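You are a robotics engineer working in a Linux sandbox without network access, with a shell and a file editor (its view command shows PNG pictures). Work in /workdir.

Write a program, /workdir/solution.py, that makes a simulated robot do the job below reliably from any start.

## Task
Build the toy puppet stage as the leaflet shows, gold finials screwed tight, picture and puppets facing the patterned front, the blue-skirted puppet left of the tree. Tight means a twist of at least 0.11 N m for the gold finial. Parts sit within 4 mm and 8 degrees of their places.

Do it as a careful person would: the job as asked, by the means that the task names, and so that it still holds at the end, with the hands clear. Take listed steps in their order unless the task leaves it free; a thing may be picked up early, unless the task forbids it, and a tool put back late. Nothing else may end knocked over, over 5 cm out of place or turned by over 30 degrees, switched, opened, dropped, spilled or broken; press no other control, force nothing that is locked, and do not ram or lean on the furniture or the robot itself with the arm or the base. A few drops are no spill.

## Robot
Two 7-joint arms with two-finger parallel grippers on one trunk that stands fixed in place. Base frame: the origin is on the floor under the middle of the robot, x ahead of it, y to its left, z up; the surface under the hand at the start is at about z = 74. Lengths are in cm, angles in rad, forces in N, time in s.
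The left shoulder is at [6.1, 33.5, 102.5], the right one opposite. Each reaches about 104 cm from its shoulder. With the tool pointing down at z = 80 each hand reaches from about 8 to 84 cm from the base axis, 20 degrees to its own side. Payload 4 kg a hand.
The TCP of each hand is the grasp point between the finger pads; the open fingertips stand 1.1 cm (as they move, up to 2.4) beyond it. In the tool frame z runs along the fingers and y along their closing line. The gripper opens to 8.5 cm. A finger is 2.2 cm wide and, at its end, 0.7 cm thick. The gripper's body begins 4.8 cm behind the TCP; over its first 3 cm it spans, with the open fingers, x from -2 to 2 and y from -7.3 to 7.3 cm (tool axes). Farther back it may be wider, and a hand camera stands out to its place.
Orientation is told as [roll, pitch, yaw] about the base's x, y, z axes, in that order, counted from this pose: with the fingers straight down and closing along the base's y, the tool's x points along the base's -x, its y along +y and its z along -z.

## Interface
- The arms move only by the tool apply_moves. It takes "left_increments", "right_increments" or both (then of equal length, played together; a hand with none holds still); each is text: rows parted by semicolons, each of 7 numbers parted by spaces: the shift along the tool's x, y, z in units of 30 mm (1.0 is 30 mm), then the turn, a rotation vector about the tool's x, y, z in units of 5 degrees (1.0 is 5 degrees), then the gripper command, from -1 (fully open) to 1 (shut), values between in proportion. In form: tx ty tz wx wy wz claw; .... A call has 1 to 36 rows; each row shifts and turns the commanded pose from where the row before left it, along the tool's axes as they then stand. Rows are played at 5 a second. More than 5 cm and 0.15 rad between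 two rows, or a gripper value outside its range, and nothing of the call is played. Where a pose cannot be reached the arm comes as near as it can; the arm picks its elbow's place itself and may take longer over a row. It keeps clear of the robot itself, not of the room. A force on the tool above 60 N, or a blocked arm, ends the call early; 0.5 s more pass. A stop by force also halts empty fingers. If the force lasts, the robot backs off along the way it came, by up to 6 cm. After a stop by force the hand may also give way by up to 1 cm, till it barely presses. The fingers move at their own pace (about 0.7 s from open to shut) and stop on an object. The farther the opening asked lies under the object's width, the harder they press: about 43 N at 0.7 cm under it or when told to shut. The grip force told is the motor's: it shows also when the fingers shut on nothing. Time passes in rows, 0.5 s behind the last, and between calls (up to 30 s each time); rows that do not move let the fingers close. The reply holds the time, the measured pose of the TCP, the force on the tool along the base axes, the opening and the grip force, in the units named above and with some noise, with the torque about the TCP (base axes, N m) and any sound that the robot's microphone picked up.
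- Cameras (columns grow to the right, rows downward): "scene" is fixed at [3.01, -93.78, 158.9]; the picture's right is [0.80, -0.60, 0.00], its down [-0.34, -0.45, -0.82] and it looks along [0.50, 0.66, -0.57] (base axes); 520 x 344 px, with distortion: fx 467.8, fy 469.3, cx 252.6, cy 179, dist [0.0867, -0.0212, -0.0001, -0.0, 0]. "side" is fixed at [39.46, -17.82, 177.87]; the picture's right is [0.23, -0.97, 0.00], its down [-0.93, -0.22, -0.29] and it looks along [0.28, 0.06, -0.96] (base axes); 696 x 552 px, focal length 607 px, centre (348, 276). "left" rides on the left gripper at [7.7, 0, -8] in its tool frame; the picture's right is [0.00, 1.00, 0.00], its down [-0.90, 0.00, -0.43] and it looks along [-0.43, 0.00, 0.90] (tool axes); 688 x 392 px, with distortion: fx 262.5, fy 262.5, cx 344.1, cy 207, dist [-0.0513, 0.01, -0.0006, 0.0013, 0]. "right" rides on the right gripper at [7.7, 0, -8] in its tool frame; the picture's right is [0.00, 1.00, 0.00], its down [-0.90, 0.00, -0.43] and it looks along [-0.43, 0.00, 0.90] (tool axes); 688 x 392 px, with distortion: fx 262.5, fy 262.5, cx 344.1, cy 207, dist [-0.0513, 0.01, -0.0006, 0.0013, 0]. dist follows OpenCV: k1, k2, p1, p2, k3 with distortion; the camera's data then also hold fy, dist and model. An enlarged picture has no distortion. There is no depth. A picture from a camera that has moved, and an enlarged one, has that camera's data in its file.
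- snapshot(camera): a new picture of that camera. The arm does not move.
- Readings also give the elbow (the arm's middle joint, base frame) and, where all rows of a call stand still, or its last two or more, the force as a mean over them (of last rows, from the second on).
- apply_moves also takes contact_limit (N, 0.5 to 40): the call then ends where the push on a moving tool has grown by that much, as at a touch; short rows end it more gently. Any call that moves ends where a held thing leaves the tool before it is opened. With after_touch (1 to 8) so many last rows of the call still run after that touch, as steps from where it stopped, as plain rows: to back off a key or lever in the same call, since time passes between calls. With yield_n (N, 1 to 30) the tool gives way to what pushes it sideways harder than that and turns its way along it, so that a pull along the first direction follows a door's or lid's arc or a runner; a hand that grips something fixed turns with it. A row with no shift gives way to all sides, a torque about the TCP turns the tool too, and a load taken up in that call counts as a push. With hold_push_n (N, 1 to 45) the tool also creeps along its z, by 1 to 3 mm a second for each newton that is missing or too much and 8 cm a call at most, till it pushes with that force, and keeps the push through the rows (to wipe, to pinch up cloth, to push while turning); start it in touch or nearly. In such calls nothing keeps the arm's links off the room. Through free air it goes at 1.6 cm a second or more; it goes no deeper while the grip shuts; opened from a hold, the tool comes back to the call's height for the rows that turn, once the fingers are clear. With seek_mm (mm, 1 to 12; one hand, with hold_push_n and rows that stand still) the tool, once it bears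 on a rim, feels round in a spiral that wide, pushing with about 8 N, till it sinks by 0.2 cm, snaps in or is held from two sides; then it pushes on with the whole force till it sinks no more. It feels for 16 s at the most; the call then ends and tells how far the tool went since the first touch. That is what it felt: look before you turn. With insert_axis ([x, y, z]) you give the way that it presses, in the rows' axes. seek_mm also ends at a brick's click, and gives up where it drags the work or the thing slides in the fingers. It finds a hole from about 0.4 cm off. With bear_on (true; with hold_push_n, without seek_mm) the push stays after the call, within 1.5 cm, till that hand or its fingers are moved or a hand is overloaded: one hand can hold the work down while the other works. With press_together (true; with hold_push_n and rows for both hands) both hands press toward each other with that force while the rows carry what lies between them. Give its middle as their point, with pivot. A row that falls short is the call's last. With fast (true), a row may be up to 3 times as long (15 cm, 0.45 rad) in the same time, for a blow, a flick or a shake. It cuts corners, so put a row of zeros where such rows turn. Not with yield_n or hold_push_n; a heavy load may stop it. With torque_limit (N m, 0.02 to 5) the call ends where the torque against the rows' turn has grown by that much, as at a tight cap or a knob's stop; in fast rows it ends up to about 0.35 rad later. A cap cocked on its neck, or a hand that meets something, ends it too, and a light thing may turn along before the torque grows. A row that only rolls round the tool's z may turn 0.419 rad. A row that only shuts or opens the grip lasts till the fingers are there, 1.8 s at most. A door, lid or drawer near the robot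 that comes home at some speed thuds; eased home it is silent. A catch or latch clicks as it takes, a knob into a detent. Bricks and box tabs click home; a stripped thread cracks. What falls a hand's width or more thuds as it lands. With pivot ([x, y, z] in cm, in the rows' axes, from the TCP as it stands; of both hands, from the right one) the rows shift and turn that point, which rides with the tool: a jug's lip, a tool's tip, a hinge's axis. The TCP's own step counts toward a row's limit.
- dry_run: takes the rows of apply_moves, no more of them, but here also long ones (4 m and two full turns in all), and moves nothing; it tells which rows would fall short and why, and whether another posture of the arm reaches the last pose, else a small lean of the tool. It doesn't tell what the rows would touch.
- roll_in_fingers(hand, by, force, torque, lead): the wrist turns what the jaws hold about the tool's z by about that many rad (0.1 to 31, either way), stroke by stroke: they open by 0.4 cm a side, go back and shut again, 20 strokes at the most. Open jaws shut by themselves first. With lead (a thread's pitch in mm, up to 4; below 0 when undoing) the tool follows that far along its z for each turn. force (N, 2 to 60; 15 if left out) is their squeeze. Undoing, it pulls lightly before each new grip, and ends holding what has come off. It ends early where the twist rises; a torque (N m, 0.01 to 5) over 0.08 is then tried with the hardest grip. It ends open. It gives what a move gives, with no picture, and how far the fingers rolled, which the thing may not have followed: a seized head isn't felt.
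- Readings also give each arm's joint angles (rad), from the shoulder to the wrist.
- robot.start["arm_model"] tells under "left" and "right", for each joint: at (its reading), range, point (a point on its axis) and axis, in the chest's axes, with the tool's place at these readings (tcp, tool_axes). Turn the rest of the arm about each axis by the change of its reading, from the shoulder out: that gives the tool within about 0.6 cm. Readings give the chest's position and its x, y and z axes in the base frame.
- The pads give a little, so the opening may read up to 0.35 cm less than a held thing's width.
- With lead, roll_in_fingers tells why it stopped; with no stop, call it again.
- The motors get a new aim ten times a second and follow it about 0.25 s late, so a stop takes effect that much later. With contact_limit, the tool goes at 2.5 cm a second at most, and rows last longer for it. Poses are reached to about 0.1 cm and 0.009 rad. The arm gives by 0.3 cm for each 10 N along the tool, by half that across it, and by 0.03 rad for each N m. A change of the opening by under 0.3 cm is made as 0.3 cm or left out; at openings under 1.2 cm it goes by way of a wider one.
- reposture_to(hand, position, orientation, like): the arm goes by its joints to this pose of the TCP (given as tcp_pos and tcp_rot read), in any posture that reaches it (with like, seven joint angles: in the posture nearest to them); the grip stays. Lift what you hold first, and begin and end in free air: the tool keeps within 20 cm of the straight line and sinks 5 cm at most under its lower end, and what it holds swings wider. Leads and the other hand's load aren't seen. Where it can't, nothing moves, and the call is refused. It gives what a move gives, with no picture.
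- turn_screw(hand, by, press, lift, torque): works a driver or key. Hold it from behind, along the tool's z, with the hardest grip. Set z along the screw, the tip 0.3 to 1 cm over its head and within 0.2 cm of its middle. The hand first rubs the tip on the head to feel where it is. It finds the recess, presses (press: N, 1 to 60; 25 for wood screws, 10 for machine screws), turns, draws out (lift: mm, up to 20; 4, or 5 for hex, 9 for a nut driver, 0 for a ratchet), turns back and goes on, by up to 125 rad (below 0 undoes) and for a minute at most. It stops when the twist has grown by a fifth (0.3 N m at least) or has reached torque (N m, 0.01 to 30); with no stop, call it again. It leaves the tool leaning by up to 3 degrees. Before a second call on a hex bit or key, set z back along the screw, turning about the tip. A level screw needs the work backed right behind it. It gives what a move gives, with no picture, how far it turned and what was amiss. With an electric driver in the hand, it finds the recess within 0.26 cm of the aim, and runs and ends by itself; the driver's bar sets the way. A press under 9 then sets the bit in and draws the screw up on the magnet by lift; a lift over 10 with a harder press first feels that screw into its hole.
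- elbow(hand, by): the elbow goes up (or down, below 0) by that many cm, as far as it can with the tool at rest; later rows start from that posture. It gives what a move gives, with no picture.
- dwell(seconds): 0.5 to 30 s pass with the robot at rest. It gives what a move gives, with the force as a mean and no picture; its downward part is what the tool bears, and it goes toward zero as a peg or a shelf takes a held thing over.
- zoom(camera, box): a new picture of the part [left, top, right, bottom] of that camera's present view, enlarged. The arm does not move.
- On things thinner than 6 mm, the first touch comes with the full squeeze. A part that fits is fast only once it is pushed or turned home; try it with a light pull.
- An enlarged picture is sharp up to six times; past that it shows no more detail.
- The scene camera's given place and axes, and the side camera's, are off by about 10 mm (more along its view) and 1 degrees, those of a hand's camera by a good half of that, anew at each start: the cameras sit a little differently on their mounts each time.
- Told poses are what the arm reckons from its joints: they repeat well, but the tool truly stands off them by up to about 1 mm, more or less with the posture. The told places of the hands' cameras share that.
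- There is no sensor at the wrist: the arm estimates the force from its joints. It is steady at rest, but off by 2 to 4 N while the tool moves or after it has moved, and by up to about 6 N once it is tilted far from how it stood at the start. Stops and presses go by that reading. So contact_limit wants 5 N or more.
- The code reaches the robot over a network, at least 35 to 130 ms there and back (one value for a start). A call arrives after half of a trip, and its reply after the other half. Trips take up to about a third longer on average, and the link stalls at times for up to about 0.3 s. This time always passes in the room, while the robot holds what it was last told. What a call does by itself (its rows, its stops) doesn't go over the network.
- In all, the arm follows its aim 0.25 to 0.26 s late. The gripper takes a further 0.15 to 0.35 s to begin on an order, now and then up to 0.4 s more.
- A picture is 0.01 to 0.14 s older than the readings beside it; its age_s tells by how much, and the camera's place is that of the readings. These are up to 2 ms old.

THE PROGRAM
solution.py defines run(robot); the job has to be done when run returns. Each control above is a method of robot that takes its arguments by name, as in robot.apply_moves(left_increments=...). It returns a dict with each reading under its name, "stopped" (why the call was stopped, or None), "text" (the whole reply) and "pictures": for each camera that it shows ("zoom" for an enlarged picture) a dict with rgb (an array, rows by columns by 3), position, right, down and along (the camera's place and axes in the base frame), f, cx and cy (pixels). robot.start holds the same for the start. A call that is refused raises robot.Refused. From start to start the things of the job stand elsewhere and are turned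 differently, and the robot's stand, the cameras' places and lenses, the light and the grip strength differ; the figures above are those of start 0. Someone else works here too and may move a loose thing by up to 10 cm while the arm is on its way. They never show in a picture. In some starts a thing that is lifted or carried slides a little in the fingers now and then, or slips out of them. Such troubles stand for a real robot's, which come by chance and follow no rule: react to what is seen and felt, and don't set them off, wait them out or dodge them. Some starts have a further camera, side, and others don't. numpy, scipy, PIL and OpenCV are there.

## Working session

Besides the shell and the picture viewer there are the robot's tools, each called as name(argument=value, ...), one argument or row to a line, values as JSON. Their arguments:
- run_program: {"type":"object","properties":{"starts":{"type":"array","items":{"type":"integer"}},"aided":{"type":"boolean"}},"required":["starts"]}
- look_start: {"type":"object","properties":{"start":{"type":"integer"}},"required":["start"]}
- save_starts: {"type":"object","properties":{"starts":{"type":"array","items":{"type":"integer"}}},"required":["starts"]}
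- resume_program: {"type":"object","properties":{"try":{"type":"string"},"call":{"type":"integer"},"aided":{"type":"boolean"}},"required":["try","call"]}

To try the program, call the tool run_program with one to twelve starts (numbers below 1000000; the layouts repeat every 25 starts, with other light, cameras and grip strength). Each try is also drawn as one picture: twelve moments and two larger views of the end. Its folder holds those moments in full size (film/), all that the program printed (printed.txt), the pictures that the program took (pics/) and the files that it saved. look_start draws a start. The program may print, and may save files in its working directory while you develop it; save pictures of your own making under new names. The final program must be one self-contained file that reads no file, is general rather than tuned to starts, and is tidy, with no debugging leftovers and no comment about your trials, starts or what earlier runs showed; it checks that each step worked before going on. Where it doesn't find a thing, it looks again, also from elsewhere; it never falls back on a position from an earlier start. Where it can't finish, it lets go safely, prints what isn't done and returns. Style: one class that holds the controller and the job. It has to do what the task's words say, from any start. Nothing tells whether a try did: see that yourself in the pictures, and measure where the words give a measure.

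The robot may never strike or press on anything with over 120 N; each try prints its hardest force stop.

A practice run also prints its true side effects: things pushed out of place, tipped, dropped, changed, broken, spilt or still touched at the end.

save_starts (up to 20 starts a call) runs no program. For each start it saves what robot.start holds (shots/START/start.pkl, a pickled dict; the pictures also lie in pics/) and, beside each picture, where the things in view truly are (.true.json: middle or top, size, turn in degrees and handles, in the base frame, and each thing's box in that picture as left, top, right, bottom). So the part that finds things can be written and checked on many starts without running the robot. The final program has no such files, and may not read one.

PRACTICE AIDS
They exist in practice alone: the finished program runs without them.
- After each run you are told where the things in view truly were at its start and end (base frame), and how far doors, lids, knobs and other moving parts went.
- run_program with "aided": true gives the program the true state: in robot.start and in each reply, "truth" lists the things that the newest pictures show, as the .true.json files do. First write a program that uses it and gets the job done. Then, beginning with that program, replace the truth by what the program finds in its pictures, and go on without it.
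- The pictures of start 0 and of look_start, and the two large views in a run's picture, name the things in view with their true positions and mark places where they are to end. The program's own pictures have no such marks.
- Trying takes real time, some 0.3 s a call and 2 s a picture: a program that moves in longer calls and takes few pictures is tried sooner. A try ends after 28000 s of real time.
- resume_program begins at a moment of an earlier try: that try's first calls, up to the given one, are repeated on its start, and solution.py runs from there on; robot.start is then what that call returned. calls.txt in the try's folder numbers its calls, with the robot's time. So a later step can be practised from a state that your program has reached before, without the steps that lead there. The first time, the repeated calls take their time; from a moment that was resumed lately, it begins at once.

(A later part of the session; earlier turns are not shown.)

View /workdir/work/m.png

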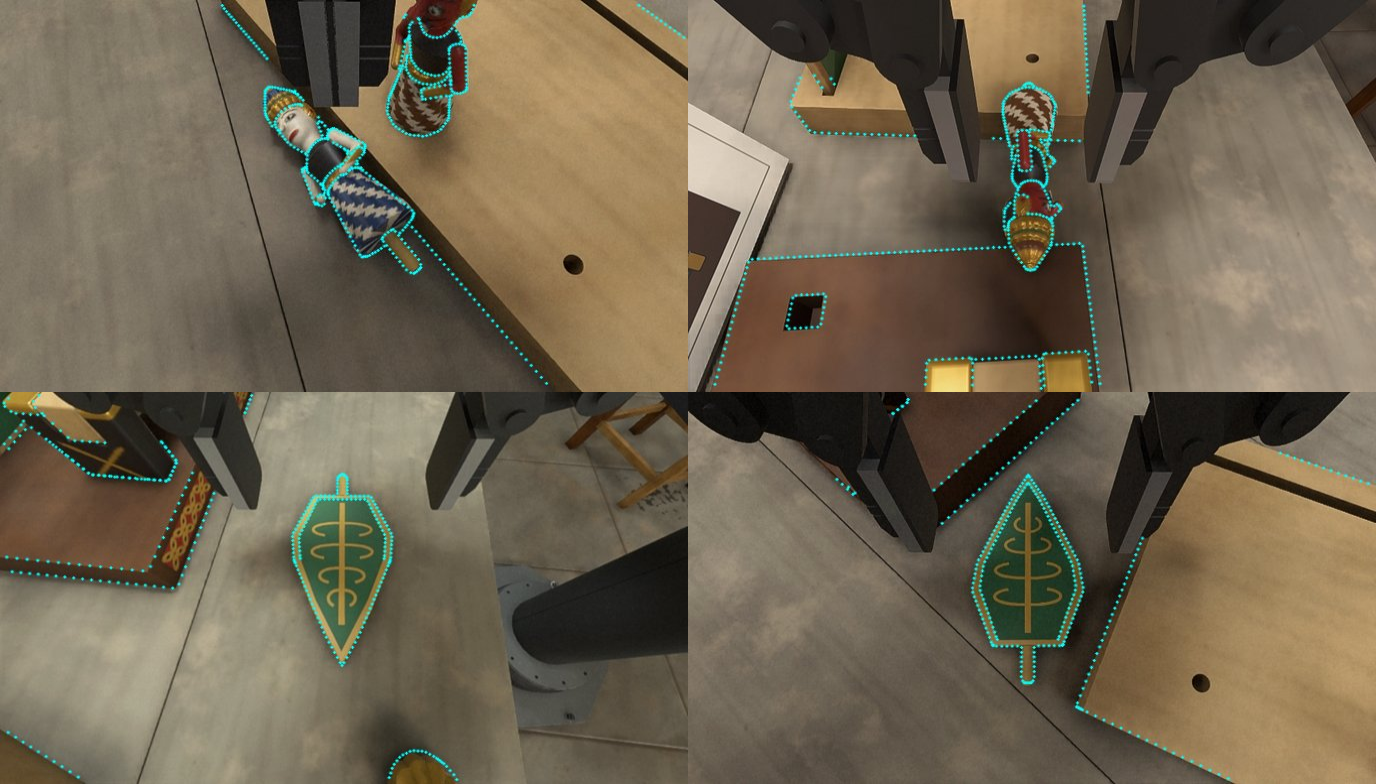

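```bash
cd /workdir/runs; for s in 735 739 740 731; do echo == $s; grep "choose_drag\|TRUTH\|TROUBLE\|examine\|choose_grip.*passing True\|60\b.*N\|force on" 051_start$s/log.txt | grep -v "paint tin\|TROUBLE no grip" | cut -c1-200; done; grep -n ">.*apply_moves" 051_start739/log.txt | grep -v touch
```

```text
== 735
 90  142.9    TRUTH grooved stage post [69.6, -24.0, 84.4] 81.0 0
137  202.8    TRUTH grooved stage post [73.7, 0.6, 84.4] -100.0 0
151  225.0  TROUBLE the backdrop slipped out of the fingers call<call<drive<travel<install<persist
158  241.6   TRUTH painted backdrop [62.3, -46.7, 82.2] -83.0 38
185  286.9     examine backdrop views 180-185 n 130 FOUND  err [ 0.47 -0.09 -0.99] yaw -0 tilt 39/38 26.3 0.69 0.85 t39 | 9.7 0.60 0.81 t90 | 3.7 0.78 0.94 t90
274  404.2    TRUTH painted backdrop [71.7, -11.8, 83.8] -100.0 0
343  475.5    TRUTH carved gable [71.7, -11.7, 94.1] -99.0 0
395  536.5    TRUTH black trestle [62.3, -19.5, 77.6] -99.0 0
437  584.6    TRUTH black trestle [65.3, -1.4, 77.6] -100.0 0
449  608.1  TROUBLE the trunk slipped out of the fingers call<call<drive<travel<install<persist
456  623.3   TRUTH green banana trunk [54.9, -9.9, 75.4] -99.0 0
479  662.4     examine trunk views 474-479 n 114 FOUND  err [-0.17 -0.08 -0.02] yaw 0 tilt 0/0 60.3 0.76 1.63 t1 | 59.8 0.75 1.63 t0 | 53.6 0.75 1.61 t179
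479  662.4     choose_drag trunk left at [ 54.7 -10.   80.8] z [-0.  0. -1.] shift [0. 7. 0.]
495  710.5   TRUTH green banana trunk [54.9, -3.0, 75.4] -98.0 0
518  749.0     examine trunk views 513-518 n 114 FOUND  err [-0.1  -0.1  -0.05] yaw -0 tilt 0/0 73.1 0.82 1.69 t0 | 73.0 0.81 1.69 t0 | 64.7 0.81 1.68 t179
587  874.6    TRUTH green banana trunk [63.9, -10.4, 79.7] 81.0 0
== 739
 80  105.4    TRUTH grooved stage post [69.7, -24.0, 84.4] 81.0 0
126  161.3    TRUTH grooved stage post [73.7, 0.7, 84.4] -99.0 0
142  186.7  TROUBLE the backdrop slipped out of the fingers call<call<drive<travel<install<persist
149  203.9   TRUTH painted backdrop [64.8, -40.5, 81.9] -123.0 42
176  249.3     examine backdrop views 171-176 n 130 FOUND  err [-0.25  0.08  0.06] yaw 0 tilt 42/42 46.5 0.69 0.96 t42 | 10.9 0.84 1.04 t91 | 10.3 0.56 0.71 t91
274  384.6    TRUTH painted backdrop [71.6, -11.7, 83.8] -99.0 0
334  448.6    TRUTH carved gable [71.7, -11.7, 94.1] -99.0 0
383  508.0    TRUTH black trestle [62.3, -19.5, 77.6] -99.0 0
429  564.0    TRUTH black trestle [65.3, -1.3, 77.6] -99.0 0
442  587.8  TROUBLE the trunk slipped out of the fingers call<call<drive<travel<install<persist
449  606.4   TRUTH green banana trunk [56.5, -10.0, 75.6] -100.0 48
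472  646.0     examine trunk views 467-472 n 114 FOUND  err [-0.27  0.09  0.09] yaw -0 tilt 46/48 66.2 0.83 1.71 t49 | 64.7 0.82 1.70 t46 | 63.8 0.84 1.71 t132
472  646.0     choose_drag trunk left at [56.2 -9.9 81.3] z [ 0.  0. -1.] shift [-7.  0.  0.]
482  681.4       > apply_moves stopped in row 7 (left hand): the force on the tool passed its limit at 60 N (the readings are from after the stop) ['stops so far: 1, the hardest at 60 N'] ('left', [-0
483  683.9       > apply_moves  ['stops so far: 1, the hardest at 60 N'] ('left', [0.5, 0.9, -2.4])
484  685.4       > apply_moves  ['stops so far: 1, the hardest at 60 N'] ('left', [-1.5, -1.2, -1.0])
485  688.5      > apply_moves  ['stops so far: 1, the hardest at 60 N'] ('left', [0.1, -2.0, -0.9])
486  696.4     > apply_moves  ['stops so far: 1, the hardest at 60 N'] ('left', [0.0, -0.6, -3.0])
487  699.2     > apply_moves  ['stops so far: 1, the hardest at 60 N'] ('right', [2.0, -1.4, -0.2])
488  699.2   TRUTH green banana trunk [55.6, -10.2, 75.4] -100.0 0
502  701.5      > apply_moves  ['stops so far: 1, the hardest at 60 N'] ('left', [-0.1, -0.2, -0.6])
503  702.6      > apply_moves  ['stops so far: 1, the hardest at 60 N'] ('right', [3.1, -2.6, 0.1])
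508  734.5          > apply_moves  ['stops so far: 1, the hardest at 60 N'] ('right', [3.4, 1.1, -0.7])
510  738.6          > apply_moves  ['stops so far: 1, the hardest at 60 N'] ('right', [2.0, 1.2, -1.2])
511  738.6     examine trunk views 506-511 n 114 FOUND  err [-0.18  0.15  0.1 ] yaw -0 tilt 0/0 62.5 0.78 1.59 t0 | 62.5 0.78 1.59 t0 | 55.6 0.77 1.58 t180
512  776.3      > apply_moves  ['stops so far: 1, the hardest at 60 N'] ('left', [-1.0, 1.4, -0.8])
514  778.1      > apply_moves  ['stops so far: 1, the hardest at 60 N'] ('left', [-2.3, -2.3, 0.1])
516  779.2      > apply_moves  ['stops so far: 1, the hardest at 60 N'] ('left', [-2.0, -1.2, -0.7])
517  781.5      > apply_moves  ['stops so far: 1, the hardest at 60 N'] ('left', [-0.4, 1.1, 0.4])
518  782.5      > apply_moves  ['stops so far: 1, the hardest at 60 N'] ('left', [-2.2, 0.9, -0.6])
519  784.3       > apply_moves  ['stops so far: 1, the hardest at 60 N'] ('left', [-0.9, -1.2, -0.3])
520  785.7      > apply_moves  ['stops so far: 1, the hardest at 60 N'] ('left', [-0.3, -1.2, -1.6])
521  788.4      > apply_moves  ['stops so far: 1, the hardest at 60 N'] ('right', [1.0, 0.2, -0.1])
522  790.6     > apply_moves  ['stops so far: 1, the hardest at 60 N'] ('left', [0.2, -1.5, 0.5])
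527  792.6      > apply_moves  ['stops so far: 1, the hardest at 60 N'] ('left', [-0.1, -1.1, -1.9])
528  794.8      > apply_moves  ['stops so far: 1, the hardest at 60 N'] ('left', [-0.3, -0.9, -1.2])
529  795.7      > apply_moves  ['stops so far: 1, the hardest at 60 N'] ('left', [-1.0, -1.5, -0.5])
533  797.6      > apply_moves  ['stops so far: 1, the hardest at 60 N'] ('left', [-1.3, -0.4, -1.1])
534  798.5      > apply_moves  ['stops so far: 1, the hardest at 60 N'] ('left', [-1.3, -0.3, -1.1])
535  799.5      > apply_moves  ['stops so far: 1, the hardest at 60 N'] ('left', [0.3, -0.1, -0.4])
536  800.4      > apply_moves  ['stops so far: 1, the hardest at 60 N'] ('left', [-0.2, 0.7, -1.0])
537  801.4      > apply_moves  ['stops so far: 1, the hardest at 60 N'] ('left', [1.1, -0.4, -2.2])
538  803.5      > apply_moves  ['stops so far: 1, the hardest at 60 N'] ('left', [-0.4, 0.0, 1.1])
542  805.2      > apply_moves  ['stops so far: 1, the hardest at 60 N'] ('left', [-0.8, -0.6, -0.7])
546  809.0        > apply_moves  ['stops so far: 1, the hardest at 60 N'] ('right', [3.7, 1.5, 0.1])
549  811.1      > apply_moves  ['stops so far: 1, the hardest at 60 N'] ('left', [-0.6, 0.1, 0.4])
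550  813.2      > apply_moves  ['stops so far: 1, the hardest at 60 N'] ('left', [-1.5, -2.4, 0.4])
554  815.3      > apply_moves  ['stops so far: 1, the hardest at 60 N'] ('left', [-1.7, 0.1, 0.1])
555  817.1      > apply_moves  ['stops so far: 1, the hardest at 60 N'] ('left', [-1.4, 0.6, 3.9])
559  819.1       > apply_moves  ['stops so far: 1, the hardest at 60 N'] ('left', [-0.9, -2.0, 0.6])
560  822.2      > apply_moves  ['stops so far: 1, the hardest at 60 N'] ('left', [0.3, -1.4, 0.3])
561  822.2    TRUTH green banana trunk [63.9, -10.4, 79.7] -99.0 0
== 740
 88  125.5    TRUTH grooved stage post [69.6, -24.0, 84.4] 81.0 0
132  179.6    TRUTH grooved stage post [73.7, 0.7, 84.4] -99.0 0
210  272.2    TRUTH painted backdrop [71.8, -11.6, 83.8] -99.0 0
280  346.0    TRUTH carved gable [71.8, -11.6, 94.1] -99.0 0
297  366.6  TROUBLE the right trestle slipped out of the fingers call<call<drive<travel<install<persist
304  386.0   TRUTH black trestle [64.2, -6.6, 79.3] -88.0 0
329  402.1     examine right trestle views 324-329 n 130 no  -7.5 0.33 0.39 t88 | -9.7 0.30 0.39 t84 | -10.4 0.34 0.50 t179
335  423.7     examine right trestle views 330-335 n 130 no  -0.0 0.00 0.04 t90 | -0.0 0.00 0.09 t123 | -0.2 0.44 0.50 t106
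346  447.1     examine right trestle views 340-346 n 130 no  -5.7 0.39 0.58 t177 | -8.7 0.37 0.61 t179 | -9.4 0.37 0.59 t94
352  464.6     examine right trestle views 347-352 n 130 no  -4.4 0.36 0.61 t162 | -5.6 0.34 0.61 t178 | -7.1 0.32 0.60 t173
358  478.7     examine right trestle views 353-358 n 130 no  -6.7 0.34 0.52 t152 | -9.4 0.30 0.46 t179 | -13.2 0.26 0.41 t146
368  501.7     examine right trestle views 363-368 n 130 no  -0.0 0.00 0.04 t90 | -0.0 0.00 0.04 t90 | -0.0 0.00 0.05 t90
374  514.2     examine right trestle views 369-374 n 130 no  -6.3 0.35 0.53 t92 | -13.5 0.29 0.48 t151 | -13.7 0.31 0.51 t179
384  541.8     examine right trestle views 379-384 n 130 no  3.4 0.49 0.81 t179 | -6.4 0.37 0.61 t180 | -7.1 0.35 0.70 t45
384  541.8  TROUBLE not found: right trestle need<install<persist
426  601.8     examine right trestle views 420-426 n 130 no  -7.8 0.35 0.51 t177 | -9.0 0.36 0.54 t179 | -13.5 0.31 0.52 t83
432  618.0     examine right trestle views 427-432 n 130 no  -0.0 0.00 0.08 t90 | -0.0 0.00 0.07 t90 | -0.0 0.00 0.13 t78
438  634.1     examine right trestle views 433-438 n 130 no  -20.9 0.21 0.39 t101 | -29.0 0.19 0.32 t142 | -29.5 0.20 0.31 t89
451  673.1     examine right trestle views 445-451 n 130 no  -3.6 0.41 0.61 t179 | -8.6 0.35 0.57 t69 | -9.3 0.36 0.58 t179
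458  693.5     examine right trestle views 452-458 n 130 no  -0.0 0.00 0.04 t90 | -0.0 0.00 0.08 t90 | -0.0 0.00 0.04 t90
465  711.9     examine right trestle views 459-465 n 130 no  -6.5 0.33 0.49 t89 | -8.0 0.32 0.43 t64 | -17.6 0.20 0.30 t97
471  740.7    TRUTH desk fan speed dial [96.3, 67.9, 94.2] None None
472  740.7    TRUTH desk fan [103.3, 66.7, 109.4] -99.0 0
478  754.4     examine right trestle views 473-478 n 130 FOUND  err [0.16 0.29 0.03] yaw 0 tilt 1/0 28.4 0.78 1.31 t1 | -1.3 0.43 0.72 t179 | -6.6 0.36 0.63 t173
478  754.4     choose_drag right trestle right at [65.4 -6.4 86.3] z [ 0. -0. -1.] shift [-7.  0.  0.]
507  817.2   TRUTH black trestle [54.9, -12.4, 74.7] 135.0 90
533  837.9     examine right trestle views 527-533 n 84 FOUND  err [ 0.03  0.22 -0.03] yaw 1 tilt 89/90 39.2 0.77 1.26 t89
572  892.3    TRUTH black trestle [62.3, -19.5, 77.6] -100.0 0
618  945.7    TRUTH black trestle [65.3, -1.4, 77.6] -100.0 0
631  967.8  TROUBLE the trunk slipped out of the fingers call<call<play<drive<drive<travel<install<persist
638  986.5   TRUTH green banana trunk [57.8, -16.5, 75.4] -100.0 180
661 1023.7     examine trunk views 656-661 n 114 FOUND  err [-0.06  0.21  0.17] yaw -87 tilt 180/180 64.3 0.84 1.73 t180 | 61.7 0.84 1.73 t180 | 57.3 0.82 1.68 t93
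661 1023.7     choose_drag trunk right at [ 57.7 -16.3  81. ] z [-0.  0. -1.] shift [-7.  0.  0.]
676 1082.8   TRUTH green banana trunk [51.0, -16.4, 75.4] -101.0 180
699 1125.9     examine trunk views 694-699 n 114 FOUND  err [-0.01  0.18  0.05] yaw 32 tilt 180/180 62.9 0.81 1.65 t179 | 62.4 0.81 1.65 t180 | 58.6 0.79 1.63 t99
699 1125.9    choose_grip trunk left passing True gap 0.70 cost 2.9 at [ 0.   7.  -1.3] z [0. 0. 1.] x [ 0. -1.  0.]
784 1291.0    TRUTH green banana trunk [63.9, -10.4, 79.7] -99.0 0
799 1311.4  TROUBLE the tree slipped out of the fingers call<call<drive<travel<install<persist
817 1342.6   TRUTH leaf-shaped tree [51.0, -20.1, 74.3] 159.0 90
840 1360.2     examine tree views 835-840 n 94 FOUND  err [0.05 0.26 0.02] yaw -0 tilt 90/90 45.8 0.78 1.30 t90 | 8.4 0.52 0.89 t90
840 1360.2     choose_drag tree left at [ 51.  -19.8  78.6] z [ 0.  0. -1.] shift [0. 7. 0.]
855 1405.2   TRUTH leaf-shaped tree [51.1, -15.2, 74.3] 159.0 90
878 1421.2     examine tree views 873-878 n 126 FOUND  err [-0.05  0.24  0.01] yaw -0 tilt 90/90 44.8 0.79 1.29 t90 | 8.3 0.52 0.88 t90 | -12.4 0.34 0.62 t75
921 1489.6    TRUTH leaf-shaped tree [63.8, -10.4, 84.9] 81.0 0
935 1504.7  TROUBLE the blue puppet slipped out of the fingers call<call<drive<travel<install<persist
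943 1527.0   TRUTH blue-skirted little puppet [51.7, -49.0, 76.4] 108.0 114
967 1554.7     examine blue puppet views 962-967 n 130 FOUND  err [ 0.19  0.04 -0.  ] yaw -68 tilt 114/114 20.0 0.66 1.02 t114 | 11.5 0.57 0.89 t114 | 7.9 0.53 0.83 t114
967 1554.7     choose_drag blue puppet right at [ 51.9 -49.   81.9] z [-0. -0. -1.] shift [-2.7  6.5  0. ]
1006 1626.3     examine blue puppet views 1001-1006 n 130 FOUND  err [0.17 0.09 0.01] yaw -70 tilt 114/114 19.7 0.66 0.96 t114 | 9.7 0.55 0.84 t114 | 5.9 0.51 0.77 t114
1006 1626.3    choose_grip blue puppet right passing True gap 0.70 cost 2.3 at [-1.  -1.1  0.4] z [0.62 0.67 0.4 ] x [ 0.3  0.3 -0.9]
1059 1724.2    TRUTH blue-skirted little puppet [64.9, -4.8, 84.6] -99.0 0
1106 1784.7    TRUTH red-faced little puppet [63.0, -15.9, 84.6] -100.0 0
== 731
 89  144.0    TRUTH grooved stage post [69.7, -24.1, 84.4] 81.0 0
132  204.8    TRUTH grooved stage post [73.7, 0.6, 84.4] -100.0 0
340  424.9     TRUTH grooved stage post [69.1, -23.9, 84.5] 80.0 0
345  431.3    TRUTH painted backdrop [71.4, -11.6, 83.8] -101.0 0
405  499.8    TRUTH carved gable [71.4, -11.7, 94.1] -100.0 0
457  571.1    TRUTH black trestle [61.9, -19.3, 77.6] -100.0 0
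474  599.2  TROUBLE the left trestle slipped out of the fingers call<call<drive<travel<install<persist
480  618.0   TRUTH black trestle [58.6, 25.9, 74.7] 58.0 90
480  618.0   TRUTH gold finial [54.7, 23.2, 75.5] -67.0 0
505  633.6     examine left trestle views 500-505 n 86 FOUND  err [ 0.16  0.1  -0.19] yaw -10 tilt 91/90 32.1 0.72 1.18 t91 | -15.5 0.31 0.65 t84 | -23.6 0.23 0.56 t90
505  633.6     choose_drag left trestle left at [58.8 26.  79.2] z [-0.  0. -1.] shift [4.9 4.9 0. ]
522  671.2   TRUTH black trestle [61.9, 29.1, 74.7] 49.0 90
547  690.6     examine left trestle views 542-547 n 84 FOUND  err [ 0.05 -0.04 -0.11] yaw -0 tilt 91/90 32.4 0.72 1.22 t91
547  690.6    choose_grip left trestle left passing True gap 0.45 cost 4.6 at [0.  1.7 1.6] z [ 0.   -1.    0.01] x [ 0. -0. -1.]
605  795.5    TRUTH black trestle [65.2, -1.2, 77.6] -101.0 0
676  875.9    TRUTH green banana trunk [63.6, -10.2, 79.7] -100.0 0
715  915.5    TRUTH leaf-shaped tree [63.6, -10.1, 84.9] -100.0 0
765  985.6    TRUTH blue-skirted little puppet [64.6, -4.6, 84.6] -102.0 0
779 1008.8  TROUBLE the red puppet slipped out of the fingers call<call<drive<travel<install<persist
787 1029.8   TRUTH red-faced little puppet [52.6, -6.4, 75.2] 100.0 93
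814 1068.2     examine red puppet views 809-814 n 130 no  -0.0 0.00 0.09 t91 | -0.2 0.23 0.28 t93 | -0.6 0.30 0.38 t93
820 1084.9     examine red puppet views 815-820 n 130 FOUND  err [-0.02 -0.06 -0.07] yaw 43 tilt 93/93 29.7 0.66 1.10 t93 | 19.7 0.59 0.94 t93 | 3.4 0.47 0.77 t93
820 1084.9    choose_grip red puppet left passing True gap 0.70 cost 2.3 at [ 1.  -0.9  1. ] z [-0.75  0.65  0.05] x [ 0. -0.  1.]
906 1239.6    TRUTH red-faced little puppet [62.6, -15.7, 84.6] -102.0 0
123:142  186.7     > apply_moves  ['heard: thud'] ('right', [1.4, 0.4, -0.2])
415:482  681.4       > apply_moves stopped in row 7 (left hand): the force on the tool passed its limit at 60 N (the readings are from after the stop) ['stops so far: 1, the hardest at 60 N'] ('left', [-0.8, -0.6, -0.7])
416:483  683.9       > apply_moves  ['stops so far: 1, the hardest at 60 N'] ('left', [0.5, 0.9, -2.4])
420:484  685.4       > apply_moves  ['stops so far: 1, the hardest at 60 N'] ('left', [-1.5, -1.2, -1.0])
422:485  688.5      > apply_moves  ['stops so far: 1, the hardest at 60 N'] ('left', [0.1, -2.0, -0.9])
424:486  696.4     > apply_moves  ['stops so far: 1, the hardest at 60 N'] ('left', [0.0, -0.6, -3.0])
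425:487  699.2     > apply_moves  ['stops so far: 1, the hardest at 60 N'] ('right', [2.0, -1.4, -0.2])
435:502  701.5      > apply_moves  ['stops so far: 1, the hardest at 60 N'] ('left', [-0.1, -0.2, -0.6])
436:503  702.6      > apply_moves  ['stops so far: 1, the hardest at 60 N'] ('right', [3.1, -2.6, 0.1])
440:508  734.5          > apply_moves  ['stops so far: 1, the hardest at 60 N'] ('right', [3.4, 1.1, -0.7])
442:510  738.6          > apply_moves  ['stops so far: 1, the hardest at 60 N'] ('right', [2.0, 1.2, -1.2])
448:512  776.3      > apply_moves  ['stops so far: 1, the hardest at 60 N'] ('left', [-1.0, 1.4, -0.8])
450:514  778.1      > apply_moves  ['stops so far: 1, the hardest at 60 N'] ('left', [-2.3, -2.3, 0.1])
452:516  779.2      > apply_moves  ['stops so far: 1, the hardest at 60 N'] ('left', [-2.0, -1.2, -0.7])
453:517  781.5      > apply_moves  ['stops so far: 1, the hardest at 60 N'] ('left', [-0.4, 1.1, 0.4])
454:518  782.5      > apply_moves  ['stops so far: 1, the hardest at 60 N'] ('left', [-2.2, 0.9, -0.6])
455:519  784.3       > apply_moves  ['stops so far: 1, the hardest at 60 N'] ('left', [-0.9, -1.2, -0.3])
457:520  785.7      > apply_moves  ['stops so far: 1, the hardest at 60 N'] ('left', [-0.3, -1.2, -1.6])
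459:521  788.4      > apply_moves  ['stops so far: 1, the hardest at 60 N'] ('right', [1.0, 0.2, -0.1])
460:522  790.6     > apply_moves  ['stops so far: 1, the hardest at 60 N'] ('left', [0.2, -1.5, 0.5])
469:527  792.6      > apply_moves  ['stops so far: 1, the hardest at 60 N'] ('left', [-0.1, -1.1, -1.9])
470:528  794.8      > apply_moves  ['stops so far: 1, the hardest at 60 N'] ('left', [-0.3, -0.9, -1.2])
471:529  795.7      > apply_moves  ['stops so far: 1, the hardest at 60 N'] ('left', [-1.0, -1.5, -0.5])
480:533  797.6      > apply_moves  ['stops so far: 1, the hardest at 60 N'] ('left', [-1.3, -0.4, -1.1])
481:534  798.5      > apply_moves  ['stops so far: 1, the hardest at 60 N'] ('left', [-1.3, -0.3, -1.1])
482:535  799.5      > apply_moves  ['stops so far: 1, the hardest at 60 N'] ('left', [0.3, -0.1, -0.4])
483:536  800.4      > apply_moves  ['stops so far: 1, the hardest at 60 N'] ('left', [-0.2, 0.7, -1.0])
484:537  801.4      > apply_moves  ['stops so far: 1, the hardest at 60 N'] ('left', [1.1, -0.4, -2.2])
485:538  803.5      > apply_moves  ['stops so far: 1, the hardest at 60 N'] ('left', [-0.4, 0.0, 1.1])
493:542  805.2      > apply_moves  ['stops so far: 1, the hardest at 60 N'] ('left', [-0.8, -0.6, -0.7])
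494:546  809.0        > apply_moves  ['stops so far: 1, the hardest at 60 N'] ('right', [3.7, 1.5, 0.1])
503:549  811.1      > apply_moves  ['stops so far: 1, the hardest at 60 N'] ('left', [-0.6, 0.1, 0.4])
504:550  813.2      > apply_moves  ['stops so far: 1, the hardest at 60 N'] ('left', [-1.5, -2.4, 0.4])
513:554  815.3      > apply_moves  ['stops so far: 1, the hardest at 60 N'] ('left', [-1.7, 0.1, 0.1])
514:555  817.1      > apply_moves  ['stops so far: 1, the hardest at 60 N'] ('left', [-1.4, 0.6, 3.9])
523:559  819.1       > apply_moves  ['stops so far: 1, the hardest at 60 N'] ('left', [-0.9, -2.0, 0.6])
525:560  822.2      > apply_moves  ['stops so far: 1, the hardest at 60 N'] ('left', [0.3, -1.4, 0.3])
```

```bash
cd /workdir/work; ls; wc -l src/*.py; cat mk.sh; cat src/a_geometry.py src/b_kit.py
```

```text
R_post.npy
__pycache__
arm.py
cal0.py
cal_start0.npy
dev.py
devrun.py
droptest.py
ed.py
entries.py
exa.py
fall.py
full_wrapper.py
key.sh
lean.py
m.png
m0.txt
m1.png
m1.txt
m2.png
m2.txt
m_blue.png
m_fini.png
m_gabl.png
m_post.png
mk.sh
mock.py
mont.py
mount1.pkl
mount12.pkl
mount3.pkl
mount7.pkl
nogrip.py
o1.txt
o2.txt
off.py
ov.py
picmap.py
pupdata.pkl
r1.txt
r2.txt
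resid.py
rum.py
side0.png
side12.png
side18.png
side24.png
side6.png
slides.py
src
src_020
src_025
src_029
src_030
src_032
src_036
src_039
src_047
src_049
src_050
src_051
stage.py
summ.py
summ.txt
t.py
t1.py
t10.py
t11.py
t12.py
t13.py
t14.py
t15.py
t16.py
t17.py
t18.py
t19.py
t2.py
t20.py
t21.py
t22.py
t23.py
t24.py
t25.py
t26.py
t3.py
t4.py
t5.py
t6.py
t7.py
t8.py
t9.py
tight.py
why.py
x_torque.py
   215 src/a_geometry.py
   124 src/b_kit.py
   385 src/c_seeing.py
   186 src/d_arm.py
   234 src/e_plan.py
  1191 src/f_job.py
  2335 total
#!/bin/sh
cd /workdir/work; python - <<'PY'
import glob
open('stage.py','w').write('\n\n'.join(open(f).read().strip('\n')+'\n' for f in sorted(glob.glob('src/*.py'))).replace('\n\n\n    # ----','\n\n    # ----'))
PY
"""Builds the toy puppet stage in the order of its leaflet.

Every part is modelled as a few coloured convex pieces. A colour template finds a part in the
hand cameras' pictures and a fit of its outline measures it. While one hand holds a part over
its place, the other looks at both from two sides, so that only their offset has to be right.

Lengths are in cm. Poses are 4 x 4 matrices. A part's x points to its back, y to the left, z up.
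"""
import contextlib
import itertools
from types import SimpleNamespace as Record

import cv2
import numpy as np
from numpy.linalg import inv, norm
from scipy.spatial import ConvexHull
from scipy.spatial.transform import Rotation

HANDS = ("left", "right")
OTHER = {"left": "right", "right": "left"}
SIDE = {"left": 1, "right": -1}
X, Y, Z = np.eye(3)
TOOL_DOWN = np.diag([-1.0, 1.0, -1.0])
TABLE_Z = 74.0


# ---------------------------------------------------------------------------------- poses

def turn(vector):
    return cv2.Rodrigues(np.asarray(vector, float))[0]


def turn_of(matrix):
    sine = (matrix[[2, 0, 1], [1, 2, 0]] - matrix[[1, 2, 0], [2, 0, 1]]) / 2
    cosine = (np.trace(matrix[:3, :3]) - 1) / 2
    if cosine < -0.99:
        return Rotation.from_matrix(matrix[:3, :3]).as_rotvec()
    return unit(sine) * np.arctan2(norm(sine), cosine)


def unit(vectors):
    return vectors / (norm(vectors, axis=-1, keepdims=True) + 1e-12)


def square_to(axis):
    """Two directions at right angles to an axis and to each other."""
    first = np.cross(axis, (0.6, 0.48, 0.64))
    return unit(np.array([first, np.cross(axis, first)]))


def pose(position=(0, 0, 0), rotation=np.eye(3)):
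    result = np.eye(4)
    result[:3, :3], result[:3, 3] = rotation, position
    return result


def shifted(frame, offset):
    return pose(offset) @ frame


def place(frame, points):
    return np.asarray(points, float) @ frame[:3, :3].T + frame[:3, 3]


def about(point, vector):
    """The motion that turns by a rotation vector about a point."""
    rotation = turn(vector)
    return pose(point - rotation @ point, rotation)


def between(first, second, share):
    step = turn_of(first[:3, :3].T @ second[:3, :3])
    return pose(first[:3, 3] + share * (second[:3, 3] - first[:3, 3]),
                first[:3, :3] @ turn(share * step))


def apart(first, second):
    """The distance and the angle between poses."""
    cosine = (np.sum(first[..., :3, :3] * second[..., :3, :3], axis=(-1, -2)) - 1) / 2
    return norm(first[..., :3, 3] - second[..., :3, 3], axis=-1), np.arccos(np.clip(cosine, -1, 1))


def line(first, second, step=1.5, twist=0.07):
    """Poses on the straight way from one pose to another, without the first."""
    length, angle = apart(first, second)
    count = int(max(length / step, angle / twist)) + 1
    return [between(first, second, (k + 1) / count) for k in range(count)]


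def heading(frame):
    return np.arctan2(frame[1, 0] - frame[0, 1], frame[0, 0] + frame[1, 1])


def upright(frame):
    return pose(frame[:3, 3], turn(heading(frame) * Z))


def facing_as(frame, model):
    """A pose, turned about its own z until it faces as another does."""
    return frame @ pose(rotation=turn(-heading(inv(model) @ frame) * Z))


def spaced(reach, step):
    count = int(round(reach / step))
    return np.arange(-count, count + 1) * step


def grid(*axes):
    return np.stack(np.meshgrid(*axes, indexing="ij"), -1).reshape(-1, len(axes)).astype(float)


# --------------------------------------------------------------------------------- shapes

def block(x, y, z):
    """Corners of a box; a single number is a half width."""
    return grid(*[(-side, side) if np.isscalar(side) else side for side in (x, y, z)])


def lathe(profile, squash=1.0, shift=(0, 0, 0), count=16):
    """A body of revolution about z from (radius, height) pairs."""
    angles = np.arange(count) * 2 * np.pi / count
    ring = np.c_[squash * np.cos(angles), np.sin(angles), 0 * angles] * (1 + 3.3 / count ** 2)
    return np.vstack([radius * ring + height * Z for radius, height in profile]) + shift


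def plate(x, outline):
    """A prism along x from the (y, z) outline of its left half."""
    return np.array([(depth, side * y, z) for depth in x for y, z in outline for side in (1, -1)])


def limb(start, end, radius):
    ring = lathe([(radius, 0)], count=8)[:, :2] @ square_to(np.subtract(end, start))
    return np.vstack([ring + start, ring + end])


def piece(colour, points, role="solid", rounding=(0, 0, 0)):
    """A convex piece: a "solid", the mouth of a "hole" in that colour, or a "vague" pattern."""
    return Record(colour=colour, points=points, role=role, rounding=rounding)


def shape(pieces, grain, turns=1, sweep=2 * np.pi):
    """Gathers the faces and edges of a part's pieces. grain is the size of its details; it is
    searched for in so many turns over a sweep of angles."""
    faces, starts, edges = [], [], []
    for index, item in enumerate(pieces):
        hull = ConvexHull(item.points)
        _, distinct = np.unique(hull.equations.round(5) + 0.0, axis=0, return_index=True)
        starts.append(len(faces))
        faces.extend(hull.equations[distinct])
        for one, neighbours in enumerate(hull.neighbors):
            for corner, two in enumerate(neighbours):
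                if one < two and norm(hull.equations[one] - hull.equations[two]) > 1e-5:
                    ends = item.points[np.delete(hull.simplices[one], corner)]
                    edges.append(np.r_[ends.ravel(), hull.equations[[one, two]].ravel(), index])
    edges = np.array(edges)
    corners = np.vstack([item.points for item in pieces])
    low, high = corners.min(0), corners.max(0)
    skin = np.vstack([np.linspace(edge[:3], edge[3:6], int(norm(edge[:3] - edge[3:6]) / 1.2) + 2)
                      for edge in edges])
    return Record(
        skin=skin[np.unique((skin / 0.7).round(), axis=0, return_index=True)[1]],
        faces=np.array(faces), starts=np.array(starts), ends=edges[:, :6].reshape(-1, 2, 3),
        sides=edges[:, 6:14].reshape(-1, 2, 4), owner=edges[:, 14].astype(int),
        colour=np.array([list(COLOURS).index(item.colour) for item in pieces]),
        hole=np.array([item.role == "hole" for item in pieces]),
        vague=np.array([item.role == "vague" for item in pieces]),
        rounding=np.array([item.rounding for item in pieces]),
        low=np.array([item.points.min(0) for item in pieces]),
        high=np.array([item.points.max(0) for item in pieces]),
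        corners=corners[ConvexHull(corners).vertices], middle=(low + high) / 2,
        radius=norm(high - low) / 2, grain=grain, yaws=(np.arange(turns) / turns - 0.5) * sweep,
        yaw_step=sweep / turns)


def resting(form, rotation):
    """The pose of a turned shape that rests on the height 0, with its middle over the origin."""
    lowest = ((form.corners - form.middle) @ rotation[2]).min()
    return pose(-lowest * Z, rotation) @ pose(-form.middle)


def cast(form, origin, rays):
    """How far unit rays go before they meet a shape, and which piece they meet."""
    slope = rays @ form.faces[:, :3].T + 1e-12
    reach = -(form.faces[:, :3] @ origin + form.faces[:, 3]) / slope
    enter = np.maximum.reduceat(np.where(slope < 0, reach, -np.inf), form.starts, axis=1)
    leave = np.minimum.reduceat(np.where(slope > 0, reach, np.inf), form.starts, axis=1)
    enter[(enter > leave) | (enter < 0)] = np.inf
    return enter.min(1), enter.argmin(1)


def distance(form, points):
    """A close lower bound of the points' distances from a shape."""
    heights = points @ form.faces[:, :3].T + form.faces[:, 3]
    by_faces = np.maximum.reduceat(heights, form.starts, axis=1)
    outside = np.maximum(form.low - points[:, None], points[:, None] - form.high)
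    by_boxes = norm(np.maximum(outside, 0), axis=2)
    return np.where(by_faces > 0, np.maximum(by_faces, by_boxes), by_faces).min(1)


# log(red / green), log(green / blue) and log(brightness) against the table: means, spreads
COLOURS = {
    "red": ((0.75, 0.08, -0.45), (0.22, 0.18, 0.6)),
    "gold": ((0.17, 0.67, -0.2), (0.08, 0.22, 0.6)),
    "wood": ((0.12, 0.25, -0.05), (0.055, 0.09, 0.65)),
    "brown": ((0.235, 0.13, -0.45), (0.065, 0.08, 0.55)),
    "umber": ((0.3, 0.33, -0.9), (0.1, 0.15, 0.55)),
    "black": ((0.05, 0.05, -1.2), (0.1, 0.16, 0.35)),
    "green": ((-0.33, 0.28, -0.65), (0.14, 0.13, 0.55)),
    "lime": ((-0.18, 0.37, 0.15), (0.06, 0.14, 0.55)),
    "cream": ((0.0, 0.05, 0.35), (0.04, 0.06, 0.28)),
    "blue": ((-0.14, -0.28, -0.4), (0.09, 0.12, 0.5)),
    "paper": ((-0.06, -0.08, 0.65), (0.06, 0.09, 0.19)),
    "ink": ((0.15, 0.03, -0.65), (0.09, 0.1, 0.35)),
}
TONE, SPREAD = np.array(list(COLOURS.values()), np.float32).transpose(1, 0, 2)
# ------------------------------------------------------------------------------------ kit

FILM = 0.004
ROUND, ROUND_SIDES = (0.13, 0.13, 0.13), (0.13, 0.13, 0)
SIDES = (1, -1)
POST_AT, STUD_AT = (4.2, 12.5), (4.2, 12.56)
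TRESTLE_AT = (-3.8, 9.2)
FIGURE_STEP = 5.65
FLUTES, THREAD, PITCH = 10, 6 * 2 * np.pi, 0.08
BOARD_HEIGHT = {"floor": 2.4, "post holder": 2.2, "figure holder": 2.2}


def floor_shape():
    sockets = [block(a, b, (0, 2 * FILM)) + (at[0], side * at[1], 0) for side in SIDES
               for at, a, b in ((POST_AT, 0.65, 0.65), (TRESTLE_AT, 1.05, 0.55))]
    return shape([piece("umber", block(7, 14.8, (-2.4, 0))),
                  piece("brown", block(7, 14.8, (0, FILM)))]
                 + [piece("brown", mouth, "hole") for mouth in sockets], 1.2, turns=24)


def holder_shape(depth, width):
    return shape([piece("wood", block(depth / 2, width / 2, (-2.2, 0)))], 1.2, turns=24)


def leaflet_shape():
    lean = pose(0.6 * Z, turn(np.radians(29) * Y))
    prints = [block((-FILM, 0), y, z) for y, z in (((-17.3, -2.9), (1.55, 8.35)),
                                                   ((6.7, 13.5), (2.8, 9)))]
    return shape([piece("paper", place(lean, block((0, 0.3), 21, (0, 29.8))))]
                 + [piece("ink", place(lean, patch)) for patch in prints], 1.5, 14, 1.6)


def post_shape():
    bands = [piece("gold", block(1 + FILM, 1 + FILM, z), rounding=ROUND_SIDES)
             for z in ((0.65, 1.85), (13.15, 14.35))]
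    stud = piece("gold", lathe([(0.24, 15), (0.24, 17.66), (0.13, 17.8)],
                               shift=(POST_AT[1] - STUD_AT[1]) * Y, count=12))
    diamond = plate((-1 - FILM, 1 + FILM), [(0, -0.52), (0.52, 0), (0, 0.52)])
    diamonds = [piece("gold", diamond + z * Z) for z in 3.1 + 2.2 * np.arange(5)]
    groove = piece("red", block(0.3, (1, 1 + 2 * FILM), (2, 13)), "hole")
    return shape([piece("red", block(1, 1, (0, 15)), rounding=ROUND),
                  piece("wood", block(0.6, 0.6, (-1.7, 0))), stud, groove, *bands, *diamonds],
                 0.4, turns=36)


def backdrop_shape():
    board = plate((-0.25, 0.25), [(11.75, 0), (12.05, 0.3), (12.05, 14.8)])
    paints = [("red", 11.67, (4, 14.55), "solid"), ("cream", 10.7, (4, 13.6), "solid"),
              ("green", 11.67, (0.27, 4), "solid"), ("green", 11.8, (3.4, 5.3), "vague")]
    return shape([piece("wood", board)]
                 + [piece(colour, block((-0.25 - (k + 1) * FILM, -0.25), y, z), role)
                    for k, (colour, y, z, role) in enumerate(paints)], 0.6, turns=48)


def gable_shape():
    crest = plate((-0.65, 0.65), [(8.6, 1.6), (7.4, 2.25), (0.2, 5.4)])
    holes = [piece("red", block(0.27, 0.27, (1.6, 1.6 + FILM)) + side * STUD_AT[1] * Y, "hole")
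             for side in SIDES]
    return shape([piece("red", block(1, 13.7, (0, 1.6)), rounding=ROUND), piece("gold", crest),
                  *holes], 0.6, turns=48)


def finial_shape():
    body = lathe([(0.92, 0), (1.245, 0.33), (1.245, 1.44), (0.1, 2.9)])
    return shape([piece("gold", body)], 0.3, turns=12)


def trestle_shape():
    horns = [block(sorted((side * 0.95, side * 2.2)), 0.7, (0, 4.2)) for side in SIDES]
    caps = [block(sorted((side * (0.95 - FILM), side * (2.2 + FILM))), 0.7 + FILM,
                  (3.75, 4.2 + FILM)) for side in SIDES]
    return shape([piece("black", block(2.2, 0.7, (0, 2.4)), rounding=ROUND),
                  piece("wood", block(1, 0.5, (-1.7, 0)))]
                 + [piece("black", horn, rounding=ROUND) for horn in horns]
                 + [piece("gold", cap, rounding=ROUND) for cap in caps], 0.35, turns=16)


def trunk_shape():
    angles = np.linspace(-1, 1, 9) * np.arcsin(1.4 / 1.65)
    body = np.array([(side * 1.65 * np.cos(a), y, 1.65 * np.sin(a))
                     for side in SIDES for a in angles for y in (-8.45, 8.45)])
    ends = [piece("wood", block(0.9, sorted((side * 8.45, side * 9.9)), 0.9), rounding=[0.06] * 3)
            for side in SIDES]
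    holes = [piece("lime", lathe([(0.34, 1.4), (0.34, 1.4 + FILM)], shift=k * FIGURE_STEP * Y,
                                 count=12), "hole") for k in (-1, 0, 1)]
    return shape([piece("lime", body), *ends, *holes], 0.6, turns=36)


def pin():
    return piece("gold", lathe([(0.18, -1.77), (0.3, -1.6), (0.3, 0)], count=12))


def puppet_shape(skirt, skin):
    pairs = []
    for side in SIDES:
        elbow = (0, side * 1.55, 3.17)
        pairs += [piece(skin, limb((0, side, 4.7), elbow, 0.27)),
                  piece("gold", limb(elbow, (-0.97, side * 0.77, 2.78), 0.18)),
                  piece("gold", limb((0.25, side * 0.6, 5.9), (0.25, side * 0.6, 6.9), 0.28))]
    return shape([piece(skirt, lathe([(1.33, 0), (0.86, 2.85)], count=12)),
                  piece("gold", lathe([(0.83, 2.85), (0.83, 3.25)], count=12)),
                  piece("black", lathe([(0.8, 3.25), (1, 4.4), (0.55, 4.9)], 0.78, count=12)),
                  piece(skin, lathe([(0.45, 4.9), (0.76, 5.9), (0.76, 6.9)], 1.1, -0.05 * X, 12)),
                  piece(skin, limb((-0.75, 0, 6.6), (-1.2, 0, 6.1), 0.15)),
                  piece("black", lathe([(0.35, 5.6), (0.72, 6.2), (0.72, 6.9)], 1, 0.38 * X, 12)),
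                  piece("gold", lathe([(0.92, 6.9), (0.85, 7.7), (0.2, 8.8)], count=12)),
                  pin(), *pairs], 0.35, turns=24)


def tree_shape():
    rim = [(1.7, 0), (2.8, 2.7), (2.6, 4.2), (0.85, 8.0), (0.02, 9.4)]
    leaf = [(1.47, 0.25), (2.42, 2.8), (2.27, 4.1), (0.6, 7.9), (0.02, 8.9)]
    return shape([piece("gold", plate((-0.3, 0.3), rim)),
                  piece("green", plate((-0.3 - FILM, 0.3 + FILM), leaf)), pin()], 0.4, turns=24)


SHAPES = {
    "floor": floor_shape(), "post holder": holder_shape(16, 17),
    "figure holder": holder_shape(15.5, 26), "leaflet": leaflet_shape(),
    "post": post_shape(), "backdrop": backdrop_shape(),
    "gable": gable_shape(), "finial": finial_shape(), "trestle": trestle_shape(),
    "trunk": trunk_shape(), "tree": tree_shape(), "blue puppet": puppet_shape("blue", "cream"),
    "red puppet": puppet_shape("brown", "red"),
}
```

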